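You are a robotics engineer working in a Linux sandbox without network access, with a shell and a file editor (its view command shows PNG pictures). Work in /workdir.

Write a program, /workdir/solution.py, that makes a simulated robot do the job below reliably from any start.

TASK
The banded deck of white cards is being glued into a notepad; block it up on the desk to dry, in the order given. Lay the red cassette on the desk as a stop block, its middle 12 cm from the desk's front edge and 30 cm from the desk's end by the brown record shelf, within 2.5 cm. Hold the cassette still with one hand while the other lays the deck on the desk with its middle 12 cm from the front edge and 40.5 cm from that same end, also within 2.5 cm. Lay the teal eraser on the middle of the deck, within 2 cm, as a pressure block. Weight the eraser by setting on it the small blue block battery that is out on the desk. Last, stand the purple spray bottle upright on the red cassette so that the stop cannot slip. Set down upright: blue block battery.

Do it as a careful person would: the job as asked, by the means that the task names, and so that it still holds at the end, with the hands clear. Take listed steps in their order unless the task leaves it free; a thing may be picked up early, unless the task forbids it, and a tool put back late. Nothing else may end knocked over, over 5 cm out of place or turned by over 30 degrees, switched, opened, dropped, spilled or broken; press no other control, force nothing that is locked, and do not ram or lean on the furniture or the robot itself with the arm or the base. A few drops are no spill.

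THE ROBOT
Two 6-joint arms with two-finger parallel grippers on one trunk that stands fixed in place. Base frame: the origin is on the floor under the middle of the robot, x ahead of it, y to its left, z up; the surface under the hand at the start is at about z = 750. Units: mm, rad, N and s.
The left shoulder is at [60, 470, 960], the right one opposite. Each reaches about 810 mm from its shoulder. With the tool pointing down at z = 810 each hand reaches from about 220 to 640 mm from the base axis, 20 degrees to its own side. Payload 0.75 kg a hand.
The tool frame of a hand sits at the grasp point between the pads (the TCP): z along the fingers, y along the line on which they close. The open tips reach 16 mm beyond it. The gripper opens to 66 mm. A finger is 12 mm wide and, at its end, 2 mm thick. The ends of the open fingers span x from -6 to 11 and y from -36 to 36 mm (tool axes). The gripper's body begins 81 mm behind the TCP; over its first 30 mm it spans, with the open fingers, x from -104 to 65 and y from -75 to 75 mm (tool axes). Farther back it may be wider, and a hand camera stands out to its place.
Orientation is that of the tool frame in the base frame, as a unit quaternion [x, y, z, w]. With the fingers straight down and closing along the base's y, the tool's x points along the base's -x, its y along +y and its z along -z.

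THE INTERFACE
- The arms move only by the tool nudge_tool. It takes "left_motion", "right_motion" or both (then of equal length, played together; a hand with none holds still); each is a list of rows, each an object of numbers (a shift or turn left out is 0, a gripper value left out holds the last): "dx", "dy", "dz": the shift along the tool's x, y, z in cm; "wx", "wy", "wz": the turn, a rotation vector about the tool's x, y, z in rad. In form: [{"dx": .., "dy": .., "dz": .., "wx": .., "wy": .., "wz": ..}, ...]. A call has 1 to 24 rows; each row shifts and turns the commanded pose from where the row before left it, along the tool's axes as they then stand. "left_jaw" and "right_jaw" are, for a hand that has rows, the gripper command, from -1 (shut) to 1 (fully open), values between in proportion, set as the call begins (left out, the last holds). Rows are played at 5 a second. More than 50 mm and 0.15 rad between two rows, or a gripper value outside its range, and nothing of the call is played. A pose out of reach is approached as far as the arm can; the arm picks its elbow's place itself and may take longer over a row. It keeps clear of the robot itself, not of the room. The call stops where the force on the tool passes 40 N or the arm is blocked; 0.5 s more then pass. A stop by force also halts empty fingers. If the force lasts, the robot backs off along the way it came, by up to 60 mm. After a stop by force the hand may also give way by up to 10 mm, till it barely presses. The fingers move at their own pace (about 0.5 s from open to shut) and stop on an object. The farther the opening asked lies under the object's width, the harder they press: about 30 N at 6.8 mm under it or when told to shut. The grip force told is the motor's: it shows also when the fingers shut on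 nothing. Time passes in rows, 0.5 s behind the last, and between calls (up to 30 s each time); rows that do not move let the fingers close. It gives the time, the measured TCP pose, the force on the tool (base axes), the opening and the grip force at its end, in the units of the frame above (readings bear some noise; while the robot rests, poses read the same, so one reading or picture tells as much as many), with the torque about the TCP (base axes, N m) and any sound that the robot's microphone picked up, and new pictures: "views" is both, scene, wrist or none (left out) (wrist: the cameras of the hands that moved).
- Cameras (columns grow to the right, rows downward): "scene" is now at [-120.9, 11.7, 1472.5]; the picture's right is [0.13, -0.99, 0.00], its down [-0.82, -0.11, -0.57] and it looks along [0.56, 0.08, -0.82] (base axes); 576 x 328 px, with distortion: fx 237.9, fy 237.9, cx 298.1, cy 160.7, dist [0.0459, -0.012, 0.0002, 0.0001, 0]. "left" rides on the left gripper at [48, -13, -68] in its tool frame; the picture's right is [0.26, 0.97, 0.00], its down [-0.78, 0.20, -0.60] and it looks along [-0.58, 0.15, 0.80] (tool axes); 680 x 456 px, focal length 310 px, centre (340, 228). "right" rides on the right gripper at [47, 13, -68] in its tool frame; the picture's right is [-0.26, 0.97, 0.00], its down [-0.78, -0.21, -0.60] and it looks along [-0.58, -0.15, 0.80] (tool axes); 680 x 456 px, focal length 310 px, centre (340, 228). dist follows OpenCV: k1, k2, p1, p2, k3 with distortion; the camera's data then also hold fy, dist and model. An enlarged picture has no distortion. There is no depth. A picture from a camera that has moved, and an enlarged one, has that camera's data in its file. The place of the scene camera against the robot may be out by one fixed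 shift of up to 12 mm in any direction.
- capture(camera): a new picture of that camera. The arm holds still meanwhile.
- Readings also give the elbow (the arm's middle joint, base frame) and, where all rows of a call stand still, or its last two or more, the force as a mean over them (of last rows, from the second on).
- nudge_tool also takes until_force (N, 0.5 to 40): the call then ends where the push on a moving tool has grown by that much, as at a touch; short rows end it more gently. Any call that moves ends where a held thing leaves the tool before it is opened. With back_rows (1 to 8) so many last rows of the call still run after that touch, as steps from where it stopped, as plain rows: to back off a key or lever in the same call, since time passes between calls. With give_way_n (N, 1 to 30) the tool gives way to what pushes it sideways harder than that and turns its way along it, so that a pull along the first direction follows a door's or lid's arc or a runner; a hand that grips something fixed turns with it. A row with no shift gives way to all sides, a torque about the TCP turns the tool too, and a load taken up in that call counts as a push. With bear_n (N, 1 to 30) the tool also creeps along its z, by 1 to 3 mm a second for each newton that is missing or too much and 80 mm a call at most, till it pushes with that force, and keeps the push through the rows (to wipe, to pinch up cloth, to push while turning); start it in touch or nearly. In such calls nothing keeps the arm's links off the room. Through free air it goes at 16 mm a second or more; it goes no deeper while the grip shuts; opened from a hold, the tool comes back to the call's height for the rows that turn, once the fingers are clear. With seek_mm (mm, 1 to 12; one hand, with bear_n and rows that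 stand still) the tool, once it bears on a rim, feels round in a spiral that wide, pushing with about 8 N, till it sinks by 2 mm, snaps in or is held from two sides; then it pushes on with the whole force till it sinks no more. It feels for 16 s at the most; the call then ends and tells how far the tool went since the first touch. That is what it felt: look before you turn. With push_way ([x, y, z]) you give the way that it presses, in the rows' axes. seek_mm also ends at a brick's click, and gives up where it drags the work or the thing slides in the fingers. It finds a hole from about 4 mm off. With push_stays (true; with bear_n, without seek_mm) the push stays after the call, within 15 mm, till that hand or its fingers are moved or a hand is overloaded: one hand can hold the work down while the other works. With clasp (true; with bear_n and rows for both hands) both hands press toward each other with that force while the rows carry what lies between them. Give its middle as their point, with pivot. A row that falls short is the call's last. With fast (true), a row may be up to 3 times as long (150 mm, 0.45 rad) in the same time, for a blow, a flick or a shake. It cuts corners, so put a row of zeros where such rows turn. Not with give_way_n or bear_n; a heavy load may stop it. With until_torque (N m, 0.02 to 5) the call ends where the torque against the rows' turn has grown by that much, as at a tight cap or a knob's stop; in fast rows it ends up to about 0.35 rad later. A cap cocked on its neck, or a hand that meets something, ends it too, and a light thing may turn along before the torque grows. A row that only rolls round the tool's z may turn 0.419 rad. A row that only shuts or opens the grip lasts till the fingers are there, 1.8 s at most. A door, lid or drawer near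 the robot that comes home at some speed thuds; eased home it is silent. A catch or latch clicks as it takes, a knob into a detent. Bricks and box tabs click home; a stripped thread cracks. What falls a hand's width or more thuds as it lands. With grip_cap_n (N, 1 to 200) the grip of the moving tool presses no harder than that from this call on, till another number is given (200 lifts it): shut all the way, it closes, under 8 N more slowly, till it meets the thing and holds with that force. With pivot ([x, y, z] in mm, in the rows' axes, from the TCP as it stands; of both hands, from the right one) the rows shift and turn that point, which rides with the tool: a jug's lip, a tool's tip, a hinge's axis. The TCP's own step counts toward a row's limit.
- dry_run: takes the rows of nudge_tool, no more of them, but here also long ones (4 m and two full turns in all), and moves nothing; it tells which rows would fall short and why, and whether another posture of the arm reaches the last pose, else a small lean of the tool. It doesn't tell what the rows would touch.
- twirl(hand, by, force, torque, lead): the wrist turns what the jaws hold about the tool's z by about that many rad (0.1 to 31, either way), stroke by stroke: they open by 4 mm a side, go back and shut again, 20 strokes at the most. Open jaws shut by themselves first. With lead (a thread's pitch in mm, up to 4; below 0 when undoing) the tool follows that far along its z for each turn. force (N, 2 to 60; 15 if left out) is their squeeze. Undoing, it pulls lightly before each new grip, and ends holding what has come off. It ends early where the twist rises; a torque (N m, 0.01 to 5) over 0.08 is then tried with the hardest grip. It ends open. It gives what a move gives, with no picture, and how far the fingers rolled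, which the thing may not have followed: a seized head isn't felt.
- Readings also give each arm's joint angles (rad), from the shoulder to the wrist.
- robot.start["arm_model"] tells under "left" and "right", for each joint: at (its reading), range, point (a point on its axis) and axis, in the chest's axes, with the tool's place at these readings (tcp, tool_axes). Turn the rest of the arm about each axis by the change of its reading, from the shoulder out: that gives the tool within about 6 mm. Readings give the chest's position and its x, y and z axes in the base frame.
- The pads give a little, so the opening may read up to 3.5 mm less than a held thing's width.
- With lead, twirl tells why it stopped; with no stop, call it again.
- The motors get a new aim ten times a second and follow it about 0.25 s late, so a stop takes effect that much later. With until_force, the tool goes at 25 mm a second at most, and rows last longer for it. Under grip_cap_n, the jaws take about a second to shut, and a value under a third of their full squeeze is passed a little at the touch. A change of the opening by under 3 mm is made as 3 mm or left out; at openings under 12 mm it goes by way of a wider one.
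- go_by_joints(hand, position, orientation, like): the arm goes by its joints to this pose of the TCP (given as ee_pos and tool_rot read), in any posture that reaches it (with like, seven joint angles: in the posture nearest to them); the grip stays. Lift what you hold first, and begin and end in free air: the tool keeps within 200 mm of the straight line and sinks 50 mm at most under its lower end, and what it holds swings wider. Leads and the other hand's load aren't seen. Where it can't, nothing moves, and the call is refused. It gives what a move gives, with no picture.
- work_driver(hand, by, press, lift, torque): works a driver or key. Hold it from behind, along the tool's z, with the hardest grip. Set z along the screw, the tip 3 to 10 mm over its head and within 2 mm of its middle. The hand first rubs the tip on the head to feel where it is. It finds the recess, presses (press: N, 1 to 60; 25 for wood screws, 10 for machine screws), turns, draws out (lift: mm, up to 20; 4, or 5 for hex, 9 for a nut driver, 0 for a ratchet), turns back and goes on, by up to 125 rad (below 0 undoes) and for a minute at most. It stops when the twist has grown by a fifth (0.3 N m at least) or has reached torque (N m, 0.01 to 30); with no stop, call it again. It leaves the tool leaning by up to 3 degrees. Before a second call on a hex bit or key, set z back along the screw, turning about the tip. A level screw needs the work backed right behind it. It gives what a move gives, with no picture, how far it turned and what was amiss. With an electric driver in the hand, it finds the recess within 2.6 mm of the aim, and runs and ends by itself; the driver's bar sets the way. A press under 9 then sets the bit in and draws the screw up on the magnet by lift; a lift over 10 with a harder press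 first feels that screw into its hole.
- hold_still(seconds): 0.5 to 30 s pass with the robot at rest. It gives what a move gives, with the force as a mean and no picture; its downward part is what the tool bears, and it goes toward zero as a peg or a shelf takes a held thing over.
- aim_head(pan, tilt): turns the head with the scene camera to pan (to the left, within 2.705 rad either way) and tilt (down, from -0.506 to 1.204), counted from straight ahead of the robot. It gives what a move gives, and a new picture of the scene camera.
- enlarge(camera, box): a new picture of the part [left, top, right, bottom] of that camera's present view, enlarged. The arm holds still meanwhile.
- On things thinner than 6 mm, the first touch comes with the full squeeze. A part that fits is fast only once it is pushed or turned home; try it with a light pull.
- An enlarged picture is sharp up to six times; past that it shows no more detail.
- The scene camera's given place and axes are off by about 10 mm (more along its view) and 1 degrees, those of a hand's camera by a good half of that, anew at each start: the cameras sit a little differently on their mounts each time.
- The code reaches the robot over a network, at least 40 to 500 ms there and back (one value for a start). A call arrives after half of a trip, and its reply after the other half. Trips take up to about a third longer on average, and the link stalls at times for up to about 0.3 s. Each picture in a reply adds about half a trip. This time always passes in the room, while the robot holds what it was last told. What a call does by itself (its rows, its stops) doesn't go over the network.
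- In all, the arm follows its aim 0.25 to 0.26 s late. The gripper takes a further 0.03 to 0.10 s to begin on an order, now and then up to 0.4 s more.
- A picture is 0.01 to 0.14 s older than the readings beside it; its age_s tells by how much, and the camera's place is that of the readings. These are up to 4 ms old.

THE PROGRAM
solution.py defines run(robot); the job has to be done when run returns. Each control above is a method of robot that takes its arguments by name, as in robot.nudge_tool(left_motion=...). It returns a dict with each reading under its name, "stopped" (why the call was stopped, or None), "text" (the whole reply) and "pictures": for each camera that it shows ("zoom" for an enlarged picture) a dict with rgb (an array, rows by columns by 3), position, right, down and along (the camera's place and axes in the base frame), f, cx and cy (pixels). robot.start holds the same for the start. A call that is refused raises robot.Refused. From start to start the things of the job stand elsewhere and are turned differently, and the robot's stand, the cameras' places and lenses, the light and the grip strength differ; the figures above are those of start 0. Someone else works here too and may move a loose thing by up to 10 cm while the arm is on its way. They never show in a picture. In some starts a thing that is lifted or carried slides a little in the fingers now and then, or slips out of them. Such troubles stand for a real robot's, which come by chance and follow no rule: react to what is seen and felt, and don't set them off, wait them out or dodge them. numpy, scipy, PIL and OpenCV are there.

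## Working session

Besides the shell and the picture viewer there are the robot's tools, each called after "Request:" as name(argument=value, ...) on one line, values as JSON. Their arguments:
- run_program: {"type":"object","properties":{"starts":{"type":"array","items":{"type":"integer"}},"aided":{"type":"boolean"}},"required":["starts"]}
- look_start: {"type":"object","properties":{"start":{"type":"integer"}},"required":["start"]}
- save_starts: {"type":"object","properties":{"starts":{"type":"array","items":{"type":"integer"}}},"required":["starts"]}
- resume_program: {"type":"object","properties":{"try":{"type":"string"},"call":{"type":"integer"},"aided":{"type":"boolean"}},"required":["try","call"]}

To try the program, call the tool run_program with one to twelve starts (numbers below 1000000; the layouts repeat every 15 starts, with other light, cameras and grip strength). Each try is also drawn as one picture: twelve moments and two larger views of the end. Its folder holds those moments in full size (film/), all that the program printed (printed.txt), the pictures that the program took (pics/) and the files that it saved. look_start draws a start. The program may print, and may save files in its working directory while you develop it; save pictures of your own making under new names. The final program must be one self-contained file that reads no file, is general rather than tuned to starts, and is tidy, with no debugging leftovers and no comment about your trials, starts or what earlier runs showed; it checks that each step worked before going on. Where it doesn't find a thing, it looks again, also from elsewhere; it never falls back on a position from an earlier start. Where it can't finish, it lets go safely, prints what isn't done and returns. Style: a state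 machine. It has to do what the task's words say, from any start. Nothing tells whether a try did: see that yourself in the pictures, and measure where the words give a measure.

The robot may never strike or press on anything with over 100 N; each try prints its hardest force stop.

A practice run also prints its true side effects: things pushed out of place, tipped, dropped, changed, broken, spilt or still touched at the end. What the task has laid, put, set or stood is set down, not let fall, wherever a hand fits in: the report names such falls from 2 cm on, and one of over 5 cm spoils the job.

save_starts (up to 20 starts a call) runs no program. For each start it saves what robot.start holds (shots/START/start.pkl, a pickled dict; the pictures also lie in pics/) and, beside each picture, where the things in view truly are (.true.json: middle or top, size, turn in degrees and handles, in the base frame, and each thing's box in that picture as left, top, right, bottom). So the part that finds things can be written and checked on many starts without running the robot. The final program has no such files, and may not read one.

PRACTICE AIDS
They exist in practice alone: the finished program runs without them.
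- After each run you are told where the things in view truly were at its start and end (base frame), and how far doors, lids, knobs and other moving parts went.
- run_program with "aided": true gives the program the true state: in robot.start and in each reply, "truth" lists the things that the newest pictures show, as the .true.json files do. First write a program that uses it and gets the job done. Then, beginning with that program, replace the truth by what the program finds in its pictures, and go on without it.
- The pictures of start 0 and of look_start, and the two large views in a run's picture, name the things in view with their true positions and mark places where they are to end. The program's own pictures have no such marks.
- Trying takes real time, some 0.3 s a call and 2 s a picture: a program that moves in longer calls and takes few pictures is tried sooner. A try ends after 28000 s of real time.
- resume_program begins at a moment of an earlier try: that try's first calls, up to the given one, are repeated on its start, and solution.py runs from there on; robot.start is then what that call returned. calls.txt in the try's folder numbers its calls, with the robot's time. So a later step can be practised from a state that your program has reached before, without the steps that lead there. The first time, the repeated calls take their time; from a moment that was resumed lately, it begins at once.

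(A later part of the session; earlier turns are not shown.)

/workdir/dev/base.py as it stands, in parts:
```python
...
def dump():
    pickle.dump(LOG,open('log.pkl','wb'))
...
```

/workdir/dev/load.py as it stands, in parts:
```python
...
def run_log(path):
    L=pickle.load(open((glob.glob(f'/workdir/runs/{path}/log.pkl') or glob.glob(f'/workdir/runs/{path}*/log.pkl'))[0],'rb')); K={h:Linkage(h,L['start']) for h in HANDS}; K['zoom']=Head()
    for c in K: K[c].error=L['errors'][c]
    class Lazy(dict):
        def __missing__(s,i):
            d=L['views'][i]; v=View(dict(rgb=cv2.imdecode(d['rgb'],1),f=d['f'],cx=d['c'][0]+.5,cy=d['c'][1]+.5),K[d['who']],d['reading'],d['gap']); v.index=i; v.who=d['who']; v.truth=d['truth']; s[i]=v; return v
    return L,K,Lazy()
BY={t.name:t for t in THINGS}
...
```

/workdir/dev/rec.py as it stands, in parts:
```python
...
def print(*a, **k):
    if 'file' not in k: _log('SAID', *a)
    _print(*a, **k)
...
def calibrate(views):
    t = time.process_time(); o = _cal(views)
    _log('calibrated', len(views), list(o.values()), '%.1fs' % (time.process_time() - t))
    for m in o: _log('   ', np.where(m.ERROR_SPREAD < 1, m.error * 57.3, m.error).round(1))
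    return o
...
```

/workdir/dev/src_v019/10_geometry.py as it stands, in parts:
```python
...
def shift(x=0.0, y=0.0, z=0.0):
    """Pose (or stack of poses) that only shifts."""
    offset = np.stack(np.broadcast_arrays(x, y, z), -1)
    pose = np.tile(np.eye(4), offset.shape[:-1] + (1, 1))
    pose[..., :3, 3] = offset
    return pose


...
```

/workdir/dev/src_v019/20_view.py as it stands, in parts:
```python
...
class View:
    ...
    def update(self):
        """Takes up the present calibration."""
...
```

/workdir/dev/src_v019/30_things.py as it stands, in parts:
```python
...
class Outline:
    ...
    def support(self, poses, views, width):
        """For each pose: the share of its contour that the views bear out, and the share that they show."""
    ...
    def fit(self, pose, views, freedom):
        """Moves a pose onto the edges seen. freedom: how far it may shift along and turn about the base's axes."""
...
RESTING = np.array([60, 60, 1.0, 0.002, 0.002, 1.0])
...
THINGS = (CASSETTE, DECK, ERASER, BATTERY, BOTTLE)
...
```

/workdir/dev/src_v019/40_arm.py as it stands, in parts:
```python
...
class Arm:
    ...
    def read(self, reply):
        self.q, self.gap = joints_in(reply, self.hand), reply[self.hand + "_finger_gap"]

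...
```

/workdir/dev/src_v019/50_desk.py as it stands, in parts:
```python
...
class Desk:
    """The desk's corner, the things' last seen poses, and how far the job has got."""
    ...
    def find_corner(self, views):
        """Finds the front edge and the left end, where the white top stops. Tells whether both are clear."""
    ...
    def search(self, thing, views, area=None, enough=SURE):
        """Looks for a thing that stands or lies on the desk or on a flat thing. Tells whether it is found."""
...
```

Request:
run_program(starts=[70,71,72,73,74,75,76,77,78,79,80,81])

```text
start 70: the program did not end by itself; ended at 160 s after 52 calls; force stops 0; side effects: none; picture: runs/019_start70/film.png
truly, at the start (base frame, mm): cassette middle [387.0, 148.0, 755.0], turned -90.0 degrees; desk front top [445.0, -700.0, 750.0], turned -90.0 degrees; banded card deck middle [387.0, -202.0, 755.0], turned -90.0 degrees; eraser middle [530.0, -150.0, 756.0], turned -90.0 degrees; block battery middle [507.0, 4.0, 774.0], turned -130.0 degrees; desk cleaner bottle middle [501.0, 189.0, 862.0], turned -42.0 degrees; desk cleaner bottle trigger middle [478.0, 209.0, 930.0], turned to -0.0 degrees (shut 0.0, open 20.0)
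truly, at the end (base frame, mm): cassette middle [387.0, 148.0, 755.0], turned -90.0 degrees; desk front top [445.0, -700.0, 750.0], turned -90.0 degrees; banded card deck middle [387.0, -202.0, 755.0], turned -90.0 degrees; eraser middle [530.0, -150.0, 756.0], turned -90.0 degrees; block battery middle [507.0, 4.0, 774.0], turned -130.0 degrees; desk cleaner bottle middle [501.0, 189.0, 862.0], turned -42.0 degrees; desk cleaner bottle trigger middle [478.0, 209.0, 930.0], turned to -0.0 degrees (shut 0.0, open 20.0)
truly, parts that move: desk cleaner bottle trigger turns from 0 (shut) to 20 (open) degrees: -0 at the start, -0 to -0 on the way, -0 at the end; top drawer unit drawer slides from 0 (shut) to 455 (open) mm: 0 at the start, 0 to 0 on the way, 0 at the end; tape rewind key slides from 0 (shut) to 2 (open) mm: -0 at the start, -0 to -0 on the way, -0 at the end; tape play key slides from 0 (shut) to 2 (open) mm: -0 at the start, -0 to -0 on the way, -0 at the end; microphone switch turns from -10 (shut) to 10 (open) degrees: -10 at the start, -10 to -10 on the way, -10 at the end

start 71: the program ran to its end; ended at 645 s after 280 calls; force stops 0; side effects: none; picture: runs/019_start71/film.png
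truly, at the start (base frame, mm): cassette middle [344.0, 79.0, 755.0], turned -90.0 degrees; desk front top [395.0, -750.0, 750.0], turned -90.0 degrees; banded card deck middle [354.0, -230.0, 755.0], turned -90.0 degrees; eraser middle [499.0, -215.0, 756.0], turned -90.0 degrees; block battery middle [499.0, 13.0, 774.0], turned -74.0 degrees; desk cleaner bottle middle [513.0, 219.0, 862.0], turned 180.0 degrees; desk cleaner bottle trigger middle [543.0, 219.0, 930.0], turned to -0.0 degrees (shut 0.0, open 20.0); mobile phone middle [670.0, 150.0, 754.0], turned -84.0 degrees; memory card middle [616.0, -12.0, 751.0], turned -105.0 degrees; memory card middle [606.0, -59.0, 751.0], turned -80.0 degrees; card reader middle [635.0, -150.0, 763.0], turned -90.0 degrees; usb dock middle [650.0, -270.0, 764.0], turned -90.0 degrees; reader cord middle [683.0, -217.0, 754.0]; cassette middle [720.0, 20.0, 755.0], turned -82.0 degrees; usb stick middle [605.0, -384.0, 754.0], turned -20.0 degrees
truly, at the end (base frame, mm): cassette middle [368.0, -3.0, 755.0], turned -88.0 degrees; desk front top [395.0, -750.0, 750.0], turned -90.0 degrees; banded card deck middle [369.0, -104.0, 755.0], turned -89.0 degrees; eraser middle [369.0, -103.0, 767.0], turned -89.0 degrees; block battery middle [369.0, -104.0, 797.0], turned -89.0 degrees; desk cleaner bottle middle [370.0, -14.0, 872.0], turned 92.0 degrees; desk cleaner bottle trigger middle [371.0, -45.0, 940.0], turned to -0.0 degrees (shut 0.0, open 20.0)
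truly, parts that move: desk cleaner bottle trigger turns from 0 (shut) to 20 (open) degrees: -0 at the start, -0 to -0 on the way, -0 at the end; tape rewind key slides from 0 (shut) to 2 (open) mm: -0 at the start, -0 to -0 on the way, -0 at the end; top drawer unit drawer slides from 0 (shut) to 455 (open) mm: 0 at the start, 0 to 0 on the way, 0 at the end; microphone switch turns from -10 (shut) to 10 (open) degrees: -10 at the start, -10 to -10 on the way, -10 at the end; pitch wheel turns from -40 (shut) to 40 (open) degrees: -0 at the start, -0 to -0 on the way, -0 at the end; tape eject key slides from 0 (shut) to 2 (open) mm: -0 at the start, -0 to -0 on the way, -0 at the end; tape stop key slides from 0 (shut) to 2 (open) mm: -0 at the start, -0 to -0 on the way, -0 at the end; tape forward key slides from 0 (shut) to 2 (open) mm: -0 at the start, -0 to -0 on the way, -0 at the end
GRASP: missed the cassette
done
t 644.1 calls 280 views 91 cpu 35

start 72: the program ran to its end; ended at 537 s after 228 calls; force stops 0; side effects: none; picture: runs/019_start72/film.png
truly, at the start (base frame, mm): cassette middle [325.0, 110.0, 755.0], turned -90.0 degrees; desk front top [395.0, -700.0, 750.0], turned -90.0 degrees; banded card deck middle [324.0, -136.0, 755.0], turned -90.0 degrees; eraser middle [411.0, -154.0, 756.0], turned -90.0 degrees; block battery middle [498.0, 12.0, 774.0], turned 37.0 degrees; desk cleaner bottle middle [495.0, 96.0, 862.0], turned 67.0 degrees; desk cleaner bottle trigger middle [482.0, 68.0, 930.0], turned to -0.0 degrees (shut 0.0, open 20.0); crumpled paper ball middle [601.0, 291.0, 770.0], turned -90.0 degrees; card reader middle [635.0, -100.0, 763.0], turned -90.0 degrees; memory card middle [606.0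, -9.0, 751.0], turned -80.0 degrees; memory card middle [616.0, 38.0, 751.0], turned -105.0 degrees; usb dock middle [650.0, -220.0, 764.0], turned -90.0 degrees; usb stick middle [605.0, -334.0, 754.0], turned -20.0 degrees
truly, at the end (base frame, mm): cassette middle [370.0, 45.0, 755.0], turned -90.0 degrees; desk front top [395.0, -700.0, 750.0], turned -90.0 degrees; banded card deck middle [367.0, -57.0, 755.0], turned -91.0 degrees; eraser middle [369.0, -55.0, 767.0], turned -90.0 degrees; block battery middle [372.0, -53.0, 797.0], turned 90.0 degrees; desk cleaner bottle middle [366.0, 38.0, 872.0], turned 89.0 degrees
truly, parts that move: desk cleaner bottle trigger turns from 0 (shut) to 20 (open) degrees: -0 at the start, -0 to -0 on the way, -0 at the end; tape rewind key slides from 0 (shut) to 2 (open) mm: -0 at the start, -0 to -0 on the way, -0 at the end; tape play key slides from 0 (shut) to 2 (open) mm: -0 at the start, -0 to -0 on the way, -0 at the end; top drawer unit drawer slides from 0 (shut) to 455 (open) mm: 0 at the start, 0 to 0 on the way, 0 at the end; tape stop key slides from 0 (shut) to 2 (open) mm: -0 at the start, -0 to -0 on the way, -0 at the end
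done
t 536.4 calls 228 views 78 cpu 29

start 73: the program ran to its end; ended at 544 s after 249 calls; force stops 0; side effects: none; picture: runs/019_start73/film.png
truly, at the start (base frame, mm): cassette middle [277.0, 150.0, 755.0], turned -90.0 degrees; desk front top [345.0, -700.0, 750.0], turned -90.0 degrees; banded card deck middle [258.0, -129.0, 755.0], turned -90.0 degrees; eraser middle [418.0, -121.0, 756.0], turned -90.0 degrees; block battery middle [395.0, 64.0, 774.0], turned 44.0 degrees; desk cleaner bottle middle [423.0, 246.0, 862.0], turned -175.0 degrees; memory card middle [556.0, -9.0, 751.0], turned -80.0 degrees; card reader middle [585.0, -100.0, 763.0], turned -90.0 degrees; memory card middle [566.0, 38.0, 751.0], turned -105.0 degrees; crumpled paper ball middle [551.0, 291.0, 770.0], turned -90.0 degrees; usb dock middle [600.0, -220.0, 764.0], turned -90.0 degrees; reader cord middle [633.0, -167.0, 754.0]; mobile phone middle [620.0, 200.0, 754.0], turned -84.0 degrees; usb stick middle [555.0, -334.0, 754.0], turned -20.0 degrees; cassette middle [670.0, 70.0, 755.0], turned -82.0 degrees; usb stick middle [597.0, -320.0, 754.0], turned -12.0 degrees
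truly, at the end (base frame, mm): cassette middle [320.0, 46.0, 755.0], turned -90.0 degrees; desk front top [345.0, -700.0, 750.0], turned -90.0 degrees; banded card deck middle [316.0, -61.0, 755.0], turned -90.0 degrees; eraser middle [317.0, -60.0, 767.0], turned -90.0 degrees; block battery middle [318.0, -60.0, 797.0], turned 90.0 degrees; desk cleaner bottle middle [317.0, 55.0, 872.0], turned -91.0 degrees; desk cleaner bottle trigger middle [317.0, 85.0, 940.0], turned to -0.0 degrees (shut 0.0, open 20.0); pitch wheel middle [555.0, -565.0, 790.0], turned to -0.0 degrees (shut -40.0, open 40.0); modulation wheel middle [555.0, -595.0, 790.0], turned to -0.0 degrees (shut 0.0, open 80.0)
truly, parts that move: tape play key slides from 0 (shut) to 2 (open) mm: -0 at the start, -0 to -0 on the way, -0 at the end; pitch wheel turns from -40 (shut) to 40 (open) degrees: -0 at the start, -0 to -0 on the way, -0 at the end; modulation wheel turns from 0 (shut) to 80 (open) degrees: -0 at the start, -0 to -0 on the way, -0 at the end; desk cleaner bottle trigger turns from 0 (shut) to 20 (open) degrees: -0 at the start, -0 to -0 on the way, -0 at the end; tape rewind key slides from 0 (shut) to 2 (open) mm: -0 at the start, -0 to -0 on the way, -0 at the end; tape forward key slides from 0 (shut) to 2 (open) mm: -0 at the start, -0 to -0 on the way, -0 at the end; tape stop key slides from 0 (shut) to 2 (open) mm: -0 at the start, -0 to -0 on the way, -0 at the end; microphone switch turns from -10 (shut) to 10 (open) degrees: -10 at the start, -10 to -10 on the way, -10 at the end
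CARRY: stopped in row 6 (left hand): the held thing left the tool; the commanded pose is now the measured one
done
t 543.8 calls 249 views 83 cpu 32

start 74: the program ran to its end; ended at 487 s after 220 calls; force stops 0; side effects: none; picture: runs/019_start74/film.png
truly, at the start (base frame, mm): cassette middle [283.0, 110.0, 755.0], turned -90.0 degrees; desk front top [345.0, -700.0, 750.0], turned -90.0 degrees; banded card deck middle [286.0, -175.0, 755.0], turned -90.0 degrees; eraser middle [422.0, -107.0, 756.0], turned -90.0 degrees; block battery middle [449.0, 19.0, 774.0], turned 115.0 degrees; desk cleaner bottle middle [476.0, 175.0, 862.0], turned 94.0 degrees; desk cleaner bottle trigger middle [477.0, 144.0, 930.0], turned to -0.0 degrees (shut 0.0, open 20.0); memory card middle [556.0, -9.0, 751.0], turned -80.0 degrees; card reader middle [585.0, -100.0, 763.0], turned -90.0 degrees; memory card middle [566.0, 38.0, 751.0], turned -105.0 degrees; usb dock middle [600.0, -220.0, 764.0], turned -90.0 degrees; reader cord middle [633.0, -167.0, 754.0]; usb stick middle [555.0, -334.0, 754.0], turned -20.0 degrees; usb stick middle [597.0, -320.0, 754.0], turned -12.0 degrees; cassette middle [670.0, 70.0, 755.0], turned -82.0 degrees; crumpled paper ball middle [551.0, 291.0, 770.0], turned -90.0 degrees
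truly, at the end (base frame, mm): cassette middle [319.0, 48.0, 755.0], turned -90.0 degrees; desk front top [345.0, -700.0, 750.0], turned -90.0 degrees; banded card deck middle [318.0, -58.0, 755.0], turned -90.0 degrees; eraser middle [318.0, -55.0, 767.0], turned -89.0 degrees; block battery middle [318.0, -55.0, 797.0], turned 93.0 degrees; desk cleaner bottle middle [318.0, 39.0, 872.0], turned 90.0 degrees; pitch wheel middle [555.0, -565.0, 790.0], turned to -0.0 degrees (shut -40.0, open 40.0); modulation wheel middle [556.0, -595.0, 790.0], turned to -0.0 degrees (shut 0.0, open 80.0)
truly, parts that move: desk cleaner bottle trigger turns from 0 (shut) to 20 (open) degrees: -0 at the start, -0 to -0 on the way, -0 at the end; pitch wheel turns from -40 (shut) to 40 (open) degrees: -0 at the start, -0 to -0 on the way, -0 at the end; modulation wheel turns from 0 (shut) to 80 (open) degrees: -0 at the start, -0 to -0 on the way, -0 at the end; tape rewind key slides from 0 (shut) to 2 (open) mm: -0 at the start, -0 to -0 on the way, -0 at the end; tape play key slides from 0 (shut) to 2 (open) mm: -0 at the start, -0 to -0 on the way, -0 at the end; tape forward key slides from 0 (shut) to 2 (open) mm: -0 at the start, -0 to -0 on the way, -0 at the end; tape stop key slides from 0 (shut) to 2 (open) mm: -0 at the start, -0 to -0 on the way, -0 at the end; tape eject key slides from 0 (shut) to 2 (open) mm: -0 at the start, -0 to -0 on the way, -0 at the end
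done
t 486.6 calls 220 views 72 cpu 33

start 75: the program ran to its end; ended at 514 s after 229 calls; force stops 0; side effects: none; picture: runs/019_start75/film.png
truly, at the start (base frame, mm): cassette middle [261.0, 133.0, 755.0], turned -90.0 degrees; desk front top [345.0, -700.0, 750.0], turned -90.0 degrees; banded card deck middle [268.0, -119.0, 755.0], turned -90.0 degrees; eraser middle [336.0, -198.0, 756.0], turned -90.0 degrees; block battery middle [476.0, -23.0, 774.0], turned 59.0 degrees; desk cleaner bottle middle [369.0, 183.0, 862.0], turned 48.0 degrees; desk cleaner bottle trigger middle [349.0, 160.0, 930.0], turned to -0.0 degrees (shut 0.0, open 20.0); crumpled paper ball middle [551.0, 291.0, 770.0], turned -90.0 degrees; card reader middle [585.0, -100.0, 763.0], turned -90.0 degrees; memory card middle [556.0, -9.0, 751.0], turned -80.0 degrees; usb dock middle [600.0, -220.0, 764.0], turned -90.0 degrees; memory card middle [566.0, 38.0, 751.0], turned -105.0 degrees; mobile phone middle [620.0, 200.0, 754.0], turned -84.0 degrees; reader cord middle [633.0, -167.0, 754.0]; usb stick middle [555.0, -334.0, 754.0], turned -20.0 degrees; usb stick middle [597.0, -320.0, 754.0], turned -12.0 degrees
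truly, at the end (base frame, mm): cassette middle [320.0, 48.0, 755.0], turned -90.0 degrees; desk front top [345.0, -700.0, 750.0], turned -90.0 degrees; banded card deck middle [317.0, -56.0, 755.0], turned -89.0 degrees; eraser middle [316.0, -55.0, 767.0], turned -88.0 degrees; block battery middle [317.0, -56.0, 797.0], turned 91.0 degrees; desk cleaner bottle middle [321.0, 37.0, 872.0], turned 91.0 degrees; pitch wheel middle [555.0, -565.0, 790.0], turned to -0.0 degrees (shut -40.0, open 40.0); modulation wheel middle [556.0, -595.0, 790.0], turned to -0.0 degrees (shut 0.0, open 80.0)
truly, parts that move: desk cleaner bottle trigger turns from 0 (shut) to 20 (open) degrees: -0 at the start, -0 to -0 on the way, -0 at the end; pitch wheel turns from -40 (shut) to 40 (open) degrees: -0 at the start, -0 to -0 on the way, -0 at the end; modulation wheel turns from 0 (shut) to 80 (open) degrees: -0 at the start, -0 to -0 on the way, -0 at the end; tape rewind key slides from 0 (shut) to 2 (open) mm: -0 at the start, -0 to -0 on the way, -0 at the end; tape play key slides from 0 (shut) to 2 (open) mm: -0 at the start, -0 to -0 on the way, -0 at the end; tape forward key slides from 0 (shut) to 2 (open) mm: -0 at the start, -0 to -0 on the way, -0 at the end; tape stop key slides from 0 (shut) to 2 (open) mm: -0 at the start, -0 to -0 on the way, -0 at the end; microphone switch turns from -10 (shut) to 10 (open) degrees: -10 at the start, -10 to -10 on the way, -10 at the end
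done
t 513.2 calls 229 views 76 cpu 36

start 76: the program ran to its end; ended at 528 s after 227 calls; force stops 0; side effects: none; picture: runs/019_start76/film.png
truly, at the start (base frame, mm): cassette middle [404.0, 250.0, 755.0], turned -90.0 degrees; desk front top [445.0, -650.0, 750.0], turned -90.0 degrees; banded card deck middle [423.0, -129.0, 755.0], turned -90.0 degrees; eraser middle [540.0, -113.0, 756.0], turned -90.0 degrees; block battery middle [555.0, 55.0, 774.0], turned -166.0 degrees; desk cleaner bottle middle [568.0, 208.0, 862.0], turned 117.0 degrees; desk cleaner bottle trigger middle [582.0, 181.0, 930.0], turned to -0.0 degrees (shut 0.0, open 20.0); card reader middle [685.0, -50.0, 763.0], turned -90.0 degrees; memory card middle [656.0, 41.0, 751.0], turned -80.0 degrees; usb dock middle [700.0, -170.0, 764.0], turned -90.0 degrees; crumpled paper ball middle [651.0, 341.0, 770.0], turned -90.0 degrees; usb stick middle [655.0, -284.0, 754.0], turned -20.0 degrees; memory card middle [666.0, 88.0, 751.0], turned -105.0 degrees
truly, at the end (base frame, mm): cassette middle [421.0, 95.0, 755.0], turned -90.0 degrees; desk front top [445.0, -650.0, 750.0], turned -90.0 degrees; banded card deck middle [415.0, -14.0, 755.0], turned -90.0 degrees; eraser middle [419.0, -10.0, 767.0], turned -90.0 degrees; block battery middle [419.0, -12.0, 797.0], turned 90.0 degrees; desk cleaner bottle middle [421.0, 87.0, 872.0], turned 90.0 degrees
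truly, parts that move: desk cleaner bottle trigger turns from 0 (shut) to 20 (open) degrees: -0 at the start, -0 to -0 on the way, -0 at the end; top drawer unit drawer slides from 0 (shut) to 455 (open) mm: 0 at the start, 0 to 0 on the way, 0 at the end; tape play key slides from 0 (shut) to 2 (open) mm: -0 at the start, -0 to -0 on the way, -0 at the end; pitch wheel turns from -40 (shut) to 40 (open) degrees: -0 at the start, -0 to -0 on the way, -0 at the end; modulation wheel turns from 0 (shut) to 80 (open) degrees: -0 at the start, -0 to -0 on the way, -0 at the end; octave down button slides from 0 (shut) to 2 (open) mm: -0 at the start, -0 to -0 on the way, -0 at the end; microphone switch turns from -10 (shut) to 10 (open) degrees: -10 at the start, -10 to -10 on the way, -10 at the end; tape eject key slides from 0 (shut) to 2 (open) mm: -0 at the start, -0 to -0 on the way, -0 at the end
done
t 527.0 calls 227 views 79 cpu 31

start 77: the program ran to its end; ended at 533 s after 236 calls; force stops 0; side effects: none; picture: runs/019_start77/film.png
truly, at the start (base frame, mm): cassette middle [374.0, 153.0, 755.0], turned -90.0 degrees; desk front top [445.0, -750.0, 750.0], turned -90.0 degrees; banded card deck middle [352.0, -179.0, 755.0], turned -90.0 degrees; eraser middle [505.0, -286.0, 756.0], turned -90.0 degrees; block battery middle [510.0, -74.0, 774.0], turned -170.0 degrees; desk cleaner bottle middle [488.0, 131.0, 862.0], turned -58.0 degrees; desk cleaner bottle trigger middle [471.0, 157.0, 930.0], turned to -0.0 degrees (shut 0.0, open 20.0); crumpled paper ball middle [651.0, 241.0, 770.0], turned -90.0 degrees; memory card middle [666.0, -12.0, 751.0], turned -105.0 degrees; memory card middle [656.0, -59.0, 751.0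], turned -80.0 degrees
truly, at the end (base frame, mm): cassette middle [422.0, -6.0, 755.0], turned -90.0 degrees; desk front top [445.0, -750.0, 750.0], turned -90.0 degrees; banded card deck middle [419.0, -108.0, 755.0], turned -90.0 degrees; eraser middle [419.0, -106.0, 767.0], turned -90.0 degrees; block battery middle [423.0, -104.0, 797.0], turned -90.0 degrees; desk cleaner bottle middle [424.0, 3.0, 872.0], turned -91.0 degrees
truly, parts that move: desk cleaner bottle trigger turns from 0 (shut) to 20 (open) degrees: -0 at the start, -0 to -0 on the way, -0 at the end; top drawer unit drawer slides from 0 (shut) to 455 (open) mm: 0 at the start, 0 to 0 on the way, 0 at the end; microphone switch turns from -10 (shut) to 10 (open) degrees: -10 at the start, -10 to -10 on the way, -10 at the end; pitch wheel turns from -40 (shut) to 40 (open) degrees: -0 at the start, -0 to -0 on the way, -0 at the end; modulation wheel turns from 0 (shut) to 80 (open) degrees: -0 at the start, -0 to -0 on the way, -0 at the end; tape rewind key slides from 0 (shut) to 2 (open) mm: -0 at the start, -0 to -0 on the way, -0 at the end; tape play key slides from 0 (shut) to 2 (open) mm: -0 at the start, -0 to -0 on the way, -0 at the end; tape forward key slides from 0 (shut) to 2 (open) mm: -0 at the start, -0 to -0 on the way, -0 at the end
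done
t 532.8 calls 236 views 80 cpu 32

start 78: the program ran to its end; ended at 542 s after 226 calls; force stops 0; side effects: none; picture: runs/019_start78/film.png
truly, at the start (base frame, mm): cassette middle [332.0, 147.0, 755.0], turned -90.0 degrees; desk front top [395.0, -700.0, 750.0], turned -90.0 degrees; banded card deck middle [304.0, -210.0, 755.0], turned -90.0 degrees; eraser middle [474.0, -163.0, 756.0], turned -90.0 degrees; block battery middle [478.0, 57.0, 774.0], turned 88.0 degrees; desk cleaner bottle middle [433.0, 228.0, 862.0], turned -49.0 degrees; desk cleaner bottle trigger middle [413.0, 251.0, 930.0], turned to -0.0 degrees (shut 0.0, open 20.0); memory card middle [606.0, -9.0, 751.0], turned -80.0 degrees; card reader middle [635.0, -100.0, 763.0], turned -90.0 degrees; mobile phone middle [670.0, 200.0, 754.0], turned -84.0 degrees; memory card middle [616.0, 38.0, 751.0], turned -105.0 degrees; usb dock middle [650.0, -220.0, 764.0], turned -90.0 degrees; usb stick middle [605.0, -334.0, 754.0], turned -20.0 degrees; reader cord middle [683.0, -167.0, 754.0]
truly, at the end (base frame, mm): cassette middle [365.0, 48.0, 755.0], turned -90.0 degrees; desk front top [395.0, -700.0, 750.0], turned -90.0 degrees; banded card deck middle [365.0, -58.0, 755.0], turned -91.0 degrees; eraser middle [366.0, -60.0, 767.0], turned -91.0 degrees; block battery middle [368.0, -60.0, 797.0], turned 88.0 degrees; desk cleaner bottle middle [366.0, 54.0, 872.0], turned -90.0 degrees; desk cleaner bottle trigger middle [365.0, 84.0, 940.0], turned to -0.0 degrees (shut 0.0, open 20.0)
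truly, parts that move: desk cleaner bottle trigger turns from 0 (shut) to 20 (open) degrees: -0 at the start, -0 to -0 on the way, -0 at the end; tape rewind key slides from 0 (shut) to 2 (open) mm: -0 at the start, -0 to -0 on the way, -0 at the end; tape play key slides from 0 (shut) to 2 (open) mm: -0 at the start, -0 to -0 on the way, -0 at the end; top drawer unit drawer slides from 0 (shut) to 455 (open) mm: 0 at the start, 0 to 0 on the way, 0 at the end; pitch wheel turns from -40 (shut) to 40 (open) degrees: -0 at the start, -0 to -0 on the way, -0 at the end; microphone switch turns from -10 (shut) to 10 (open) degrees: -10 at the start, -10 to -10 on the way, -10 at the end; tape eject key slides from 0 (shut) to 2 (open) mm: -0 at the start, -0 to -0 on the way, -0 at the end; tape stop key slides from 0 (shut) to 2 (open) mm: -0 at the start, -0 to -0 on the way, -0 at the end
done
t 541.6 calls 226 views 80 cpu 37

start 79: the program ran to its end; ended at 487 s after 229 calls; force stops 0; side effects: none; picture: runs/019_start79/film.png
truly, at the start (base frame, mm): cassette middle [325.0, 247.0, 755.0], turned -90.0 degrees; desk front top [395.0, -650.0, 750.0], turned -90.0 degrees; banded card deck middle [342.0, -97.0, 755.0], turned -90.0 degrees; eraser middle [493.0, -217.0, 756.0], turned -90.0 degrees; block battery middle [466.0, 40.0, 774.0], turned -124.0 degrees; desk cleaner bottle middle [440.0, 277.0, 862.0], turned 17.0 degrees; desk cleaner bottle trigger middle [411.0, 269.0, 930.0], turned to -0.0 degrees (shut 0.0, open 20.0); crumpled paper ball middle [601.0, 341.0, 770.0], turned -90.0 degrees; card reader middle [635.0, -50.0, 763.0], turned -90.0 degrees; usb dock middle [650.0, -170.0, 764.0], turned -90.0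 degrees; mobile phone middle [670.0, 250.0, 754.0], turned -84.0 degrees; memory card middle [606.0, 41.0, 751.0], turned -80.0 degrees; usb stick middle [605.0, -284.0, 754.0], turned -20.0 degrees; memory card middle [616.0, 88.0, 751.0], turned -105.0 degrees; reader cord middle [683.0, -117.0, 754.0]; usb stick middle [647.0, -270.0, 754.0], turned -12.0 degrees
truly, at the end (base frame, mm): cassette middle [368.0, 97.0, 755.0], turned -90.0 degrees; desk front top [395.0, -650.0, 750.0], turned -90.0 degrees; banded card deck middle [366.0, -7.0, 755.0], turned -90.0 degrees; eraser middle [369.0, -1.0, 767.0], turned -89.0 degrees; block battery middle [371.0, -4.0, 797.0], turned -90.0 degrees; desk cleaner bottle middle [366.0, 86.0, 872.0], turned 90.0 degrees; desk cleaner bottle trigger middle [366.0, 55.0, 940.0], turned to -0.0 degrees (shut 0.0, open 20.0)
truly, parts that move: desk cleaner bottle trigger turns from 0 (shut) to 20 (open) degrees: -0 at the start, -0 to -0 on the way, -0 at the end; tape rewind key slides from 0 (shut) to 2 (open) mm: -0 at the start, -0 to -0 on the way, -0 at the end; tape play key slides from 0 (shut) to 2 (open) mm: -0 at the start, -0 to -0 on the way, -0 at the end; top drawer unit drawer slides from 0 (shut) to 455 (open) mm: 0 at the start, 0 to 0 on the way, 0 at the end; tape forward key slides from 0 (shut) to 2 (open) mm: -0 at the start, -0 to -0 on the way, -0 at the end; tape stop key slides from 0 (shut) to 2 (open) mm: -0 at the start, -0 to -0 on the way, -0 at the end; pitch wheel turns from -40 (shut) to 40 (open) degrees: -0 at the start, -0 to -0 on the way, -0 at the end; microphone switch turns from -10 (shut) to 10 (open) degrees: -10 at the start, -10 to -10 on the way, -10 at the end
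done
t 486.6 calls 229 views 76 cpu 31

start 80: the program ran to its end; ended at 440 s after 219 calls; force stops 0; side effects: none; picture: runs/019_start80/film.png
truly, at the start (base frame, mm): cassette middle [324.0, 165.0, 755.0], turned -90.0 degrees; desk front top [395.0, -650.0, 750.0], turned -90.0 degrees; banded card deck middle [328.0, -118.0, 755.0], turned -90.0 degrees; eraser middle [462.0, -76.0, 756.0], turned -90.0 degrees; block battery middle [476.0, 31.0, 774.0], turned -73.0 degrees; desk cleaner bottle middle [441.0, 197.0, 862.0], turned -178.0 degrees; card reader middle [635.0, -50.0, 763.0], turned -90.0 degrees; memory card middle [606.0, 41.0, 751.0], turned -80.0 degrees; usb dock middle [650.0, -170.0, 764.0], turned -90.0 degrees; memory card middle [616.0, 88.0, 751.0], turned -105.0 degrees; usb stick middle [605.0, -284.0, 754.0], turned -20.0 degrees; reader cord middle [683.0, -117.0, 754.0]; usb stick middle [647.0, -270.0, 754.0], turned -12.0 degrees
truly, at the end (base frame, mm): cassette middle [373.0, 97.0, 755.0], turned -90.0 degrees; desk front top [395.0, -650.0, 750.0], turned -90.0 degrees; banded card deck middle [365.0, -9.0, 755.0], turned -90.0 degrees; eraser middle [365.0, -6.0, 767.0], turned -89.0 degrees; block battery middle [367.0, -9.0, 797.0], turned -89.0 degrees; desk cleaner bottle middle [371.0, 106.0, 872.0], turned -89.0 degrees; desk cleaner bottle trigger middle [370.0, 136.0, 940.0], turned to -0.0 degrees (shut 0.0, open 20.0)
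truly, parts that move: desk cleaner bottle trigger turns from 0 (shut) to 20 (open) degrees: -0 at the start, -0 to -0 on the way, -0 at the end; tape rewind key slides from 0 (shut) to 2 (open) mm: -0 at the start, -0 to -0 on the way, -0 at the end; tape play key slides from 0 (shut) to 2 (open) mm: -0 at the start, -0 to -0 on the way, -0 at the end; tape forward key slides from 0 (shut) to 2 (open) mm: -0 at the start, -0 to -0 on the way, -0 at the end; top drawer unit drawer slides from 0 (shut) to 455 (open) mm: 0 at the start, 0 to 0 on the way, 0 at the end; pitch wheel turns from -40 (shut) to 40 (open) degrees: -0 at the start, -0 to -0 on the way, -0 at the end; modulation wheel turns from 0 (shut) to 80 (open) degrees: -0 at the start, -0 to -0 on the way, -0 at the end
done
t 440.0 calls 219 views 70 cpu 34

start 81: the program ran to its end; ended at 573 s after 266 calls; force stops 0; side effects: none; picture: runs/019_start81/film.png
truly, at the start (base frame, mm): cassette middle [290.0, 119.0, 755.0], turned -90.0 degrees; desk front top [345.0, -750.0, 750.0], turned -90.0 degrees; banded card deck middle [278.0, -191.0, 755.0], turned -90.0 degrees; eraser middle [446.0, -252.0, 756.0], turned -90.0 degrees; block battery middle [419.0, 15.0, 774.0], turned 82.0 degrees; desk cleaner bottle middle [432.0, 195.0, 862.0], turned -63.0 degrees; desk cleaner bottle trigger middle [419.0, 222.0, 930.0], turned to -0.0 degrees (shut 0.0, open 20.0); crumpled paper ball middle [551.0, 241.0, 770.0], turned -90.0 degrees; memory card middle [566.0, -12.0, 751.0], turned -105.0 degrees; memory card middle [556.0, -59.0, 751.0], turned -80.0 degrees; card reader middle [585.0, -150.0, 763.0], turned -90.0 degrees; mobile phone middle [620.0, 150.0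, 754.0], turned -84.0 degrees; usb dock middle [600.0, -270.0, 764.0], turned -90.0 degrees; reader cord middle [633.0, -217.0, 754.0]; usb stick middle [555.0, -384.0, 754.0], turned -20.0 degrees; cassette middle [670.0, 20.0, 755.0], turned -82.0 degrees
truly, at the end (base frame, mm): cassette middle [322.0, -7.0, 755.0], turned -90.0 degrees; desk front top [345.0, -750.0, 750.0], turned -90.0 degrees; banded card deck middle [316.0, -110.0, 755.0], turned 90.0 degrees; eraser middle [316.0, -110.0, 767.0], turned -90.0 degrees; block battery middle [317.0, -109.0, 797.0], turned 91.0 degrees; desk cleaner bottle middle [323.0, 1.0, 872.0], turned -90.0 degrees; desk cleaner bottle trigger middle [323.0, 31.0, 940.0], turned to -0.0 degrees (shut 0.0, open 20.0)
truly, parts that move: desk cleaner bottle trigger turns from 0 (shut) to 20 (open) degrees: -0 at the start, -0 to -0 on the way, -0 at the end; tape rewind key slides from 0 (shut) to 2 (open) mm: -0 at the start, -0 to -0 on the way, -0 at the end; tape play key slides from 0 (shut) to 2 (open) mm: -0 at the start, -0 to -0 on the way, -0 at the end; tape forward key slides from 0 (shut) to 2 (open) mm: -0 at the start, -0 to -0 on the way, -0 at the end; microphone switch turns from -10 (shut) to 10 (open) degrees: -10 at the start, -10 to -10 on the way, -10 at the end; tape stop key slides from 0 (shut) to 2 (open) mm: -0 at the start, -0 to -0 on the way, -0 at the end; tape eject key slides from 0 (shut) to 2 (open) mm: -0 at the start, -0 to -0 on the way, -0 at the end; pitch wheel turns from -40 (shut) to 40 (open) degrees: -0 at the start, -0 to -0 on the way, -0 at the end
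CARRY: stopped in row 7 (right hand): the held thing left the tool; the commanded pose is now the measured one
done
t 573.1 calls 266 views 85 cpu 35
```

```bash
cd /workdir; ls -la runs/019_start70 | head -20; cat runs/019_start70/printed.txt | tail -30; tail -25 runs/019_start70/dbg.txt | cut -c1-200; tail -5 runs/019_start70/calls.txt | cut -c1-250; free -m
```

```text
total 1404
drwxr-xr-x  4 agent agent    4096 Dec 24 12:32 .
drwxr-xr-x 81 agent agent    4096 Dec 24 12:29 ..
-rw-r--r--  1 agent agent    1092 Jan  1  1970 calls.txt
-rw-r--r--  1 agent agent    2170 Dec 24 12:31 dbg.txt
drwxr-xr-x  2 agent agent    4096 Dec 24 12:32 film
-rw-r--r--  1 agent agent 1313489 Jan  1  1970 film.png
drwxr-xr-x  2 agent agent    4096 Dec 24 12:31 pics
-rw-r--r--  1 agent agent       0 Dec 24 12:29 printed.txt
-rw-r--r--  1 agent agent   95958 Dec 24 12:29 solution.py
  12.3 #6     find bottle (511.4 202.2 750.0 y-46.1 t0.0) 0.62
  12.3 #6     find bottle (478.4 182.1 776.0 y121.1 t90.0) 0.32
  12.3 #6     find bottle (503.2 199.9 776.0 y-71.7 t90.0) 0.62
  12.3 #6 search bottle [0] True (511.4 202.2 750.0 y-46.1 t0.0)  sup 0.69 shown 1.00
  22.3 #8   view 1 left
  29.0 #10   view 2 left
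  38.2 #13   view 3 left
  43.6 #15   view 4 left
  52.8 #18   view 5 left
  57.3 #20   view 6 left
  62.5 #22   view 7 left
  68.3 #24   view 8 left
  79.2 #27   view 9 left
  84.3 #28   travel left (200.0 420.0 1100.0 y151.4 t0.0) err [-0.  -1.3  0.1] q [ 0.34 -0.68  2.02  0.01  1.8  -0.15] gap 66.0
  89.9 #30   view 10 right
  95.9 #32   view 11 right
 103.7 #35   view 12 right
 110.2 #37   view 13 right
 115.2 #39   view 14 right
 121.1 #41   view 15 right
 136.8 #45   view 16 right
 142.5 #47   view 17 right
 154.6 #50   view 18 right
 159.3 #51   travel right (250.0 -450.0 1080.0 y-151.4 t0.0) err [ 0.1 -0.3  0. ] q [ 0.1  -0.56  2.02  0.01  1.68 -0.41] gap 66.0
 159.3 #52   view 19 zoom
48 148.2 s nudge_tool
49 153.4 s nudge_tool
50 154.6 s nudge_tool
51 159.3 s nudge_tool
52 159.6 s enlarge
               total        used        free      shared  buff/cache   available
Mem:            3984         354        3179          13         679        3629
Swap:              0           0           0
```

```bash
cd /workdir && grep -n "balanced\|\.smooth" src/*.py dev/load.py dev/rec.py | cut -c1-170; cat > /tmp/ref_fit.py <<'E'
# refits recorded measurements; saves the poses for comparison
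exec(open('/workdir/dev/load.py').read())
out=[]; t0=time.process_time()
for run in ('019_start72','019_start76','019_start81','019_start75'):
    L,K,V=run_log(run)
    for f in L['fits']:
        if f[0]=='refit' and f[4]:
            vs=[V[i] for i in f[2]]; th=BY[f[1]]
            P=th.outline.fit(shift(2,-2)@f[3],vs,RESTING); out.append((f[1],P,th.outline.support(P[None],vs,1.5)[0][0]))
    for k in K.values(): k.error=0*k.error
    views=[V[i] for i in range(20)]
    for v in views: v.update()
    n=calibrate(views); D=Desk(); D.find_corner(views)
    for t in THINGS: D.search(t,views[-1:]); out.append((t.name,D.poses[t],0))
    print(run,list(n.values()),D.front,D.end)
pickle.dump(out,open(sys.argv[1],'wb')); print(len(out),time.process_time()-t0)
E
python3 /tmp/ref_fit.py /tmp/fit_a.pkl
```

```text
src/20_view.py:3:# Colour cues: weights on the white-balanced channels, and the least step that counts as an edge.
src/20_view.py:51:        self.balanced = (self.rgb / white).astype(np.float32)
src/20_view.py:52:        self.smooth = cv2.blur(self.balanced, (3, 3))
src/20_view.py:100:        rgb, seen = sample(view.smooth, pixels), view.shows(pixels)
src/20_view.py:120:    shade = np.minimum(np.sort([v.balanced.mean(2) for v in views], 0)[-2:].mean(0), 0.8)
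src/30_things.py:59:        colours = np.concatenate([sample(view.balanced, pixels[i:i + 30000]) for i in range(0, len(pixels), 30000)])
src/30_things.py:302:            red, _, blue = sample(view.balanced, pixels[None])[0].T
dev/load.py:34:    im=cv2.warpAffine(np.clip(v.balanced*210,0,255).astype(np.uint8),M,(size,size),flags=cv2.INTER_CUBIC)
dev/load.py:49:    im=np.clip(v.balanced*210,0,255).astype(np.uint8).copy(); im[v.hidden>0]//=2
019_start72 [236, 459, 385] 248.0 353.0
019_start76 [231, 684, 345] 296.0 396.0
019_start81 [373, 875, 592] 195.0 303.0
019_start75 [315, 594, 573] 201.0 346.0
130 72.31723026399999
```

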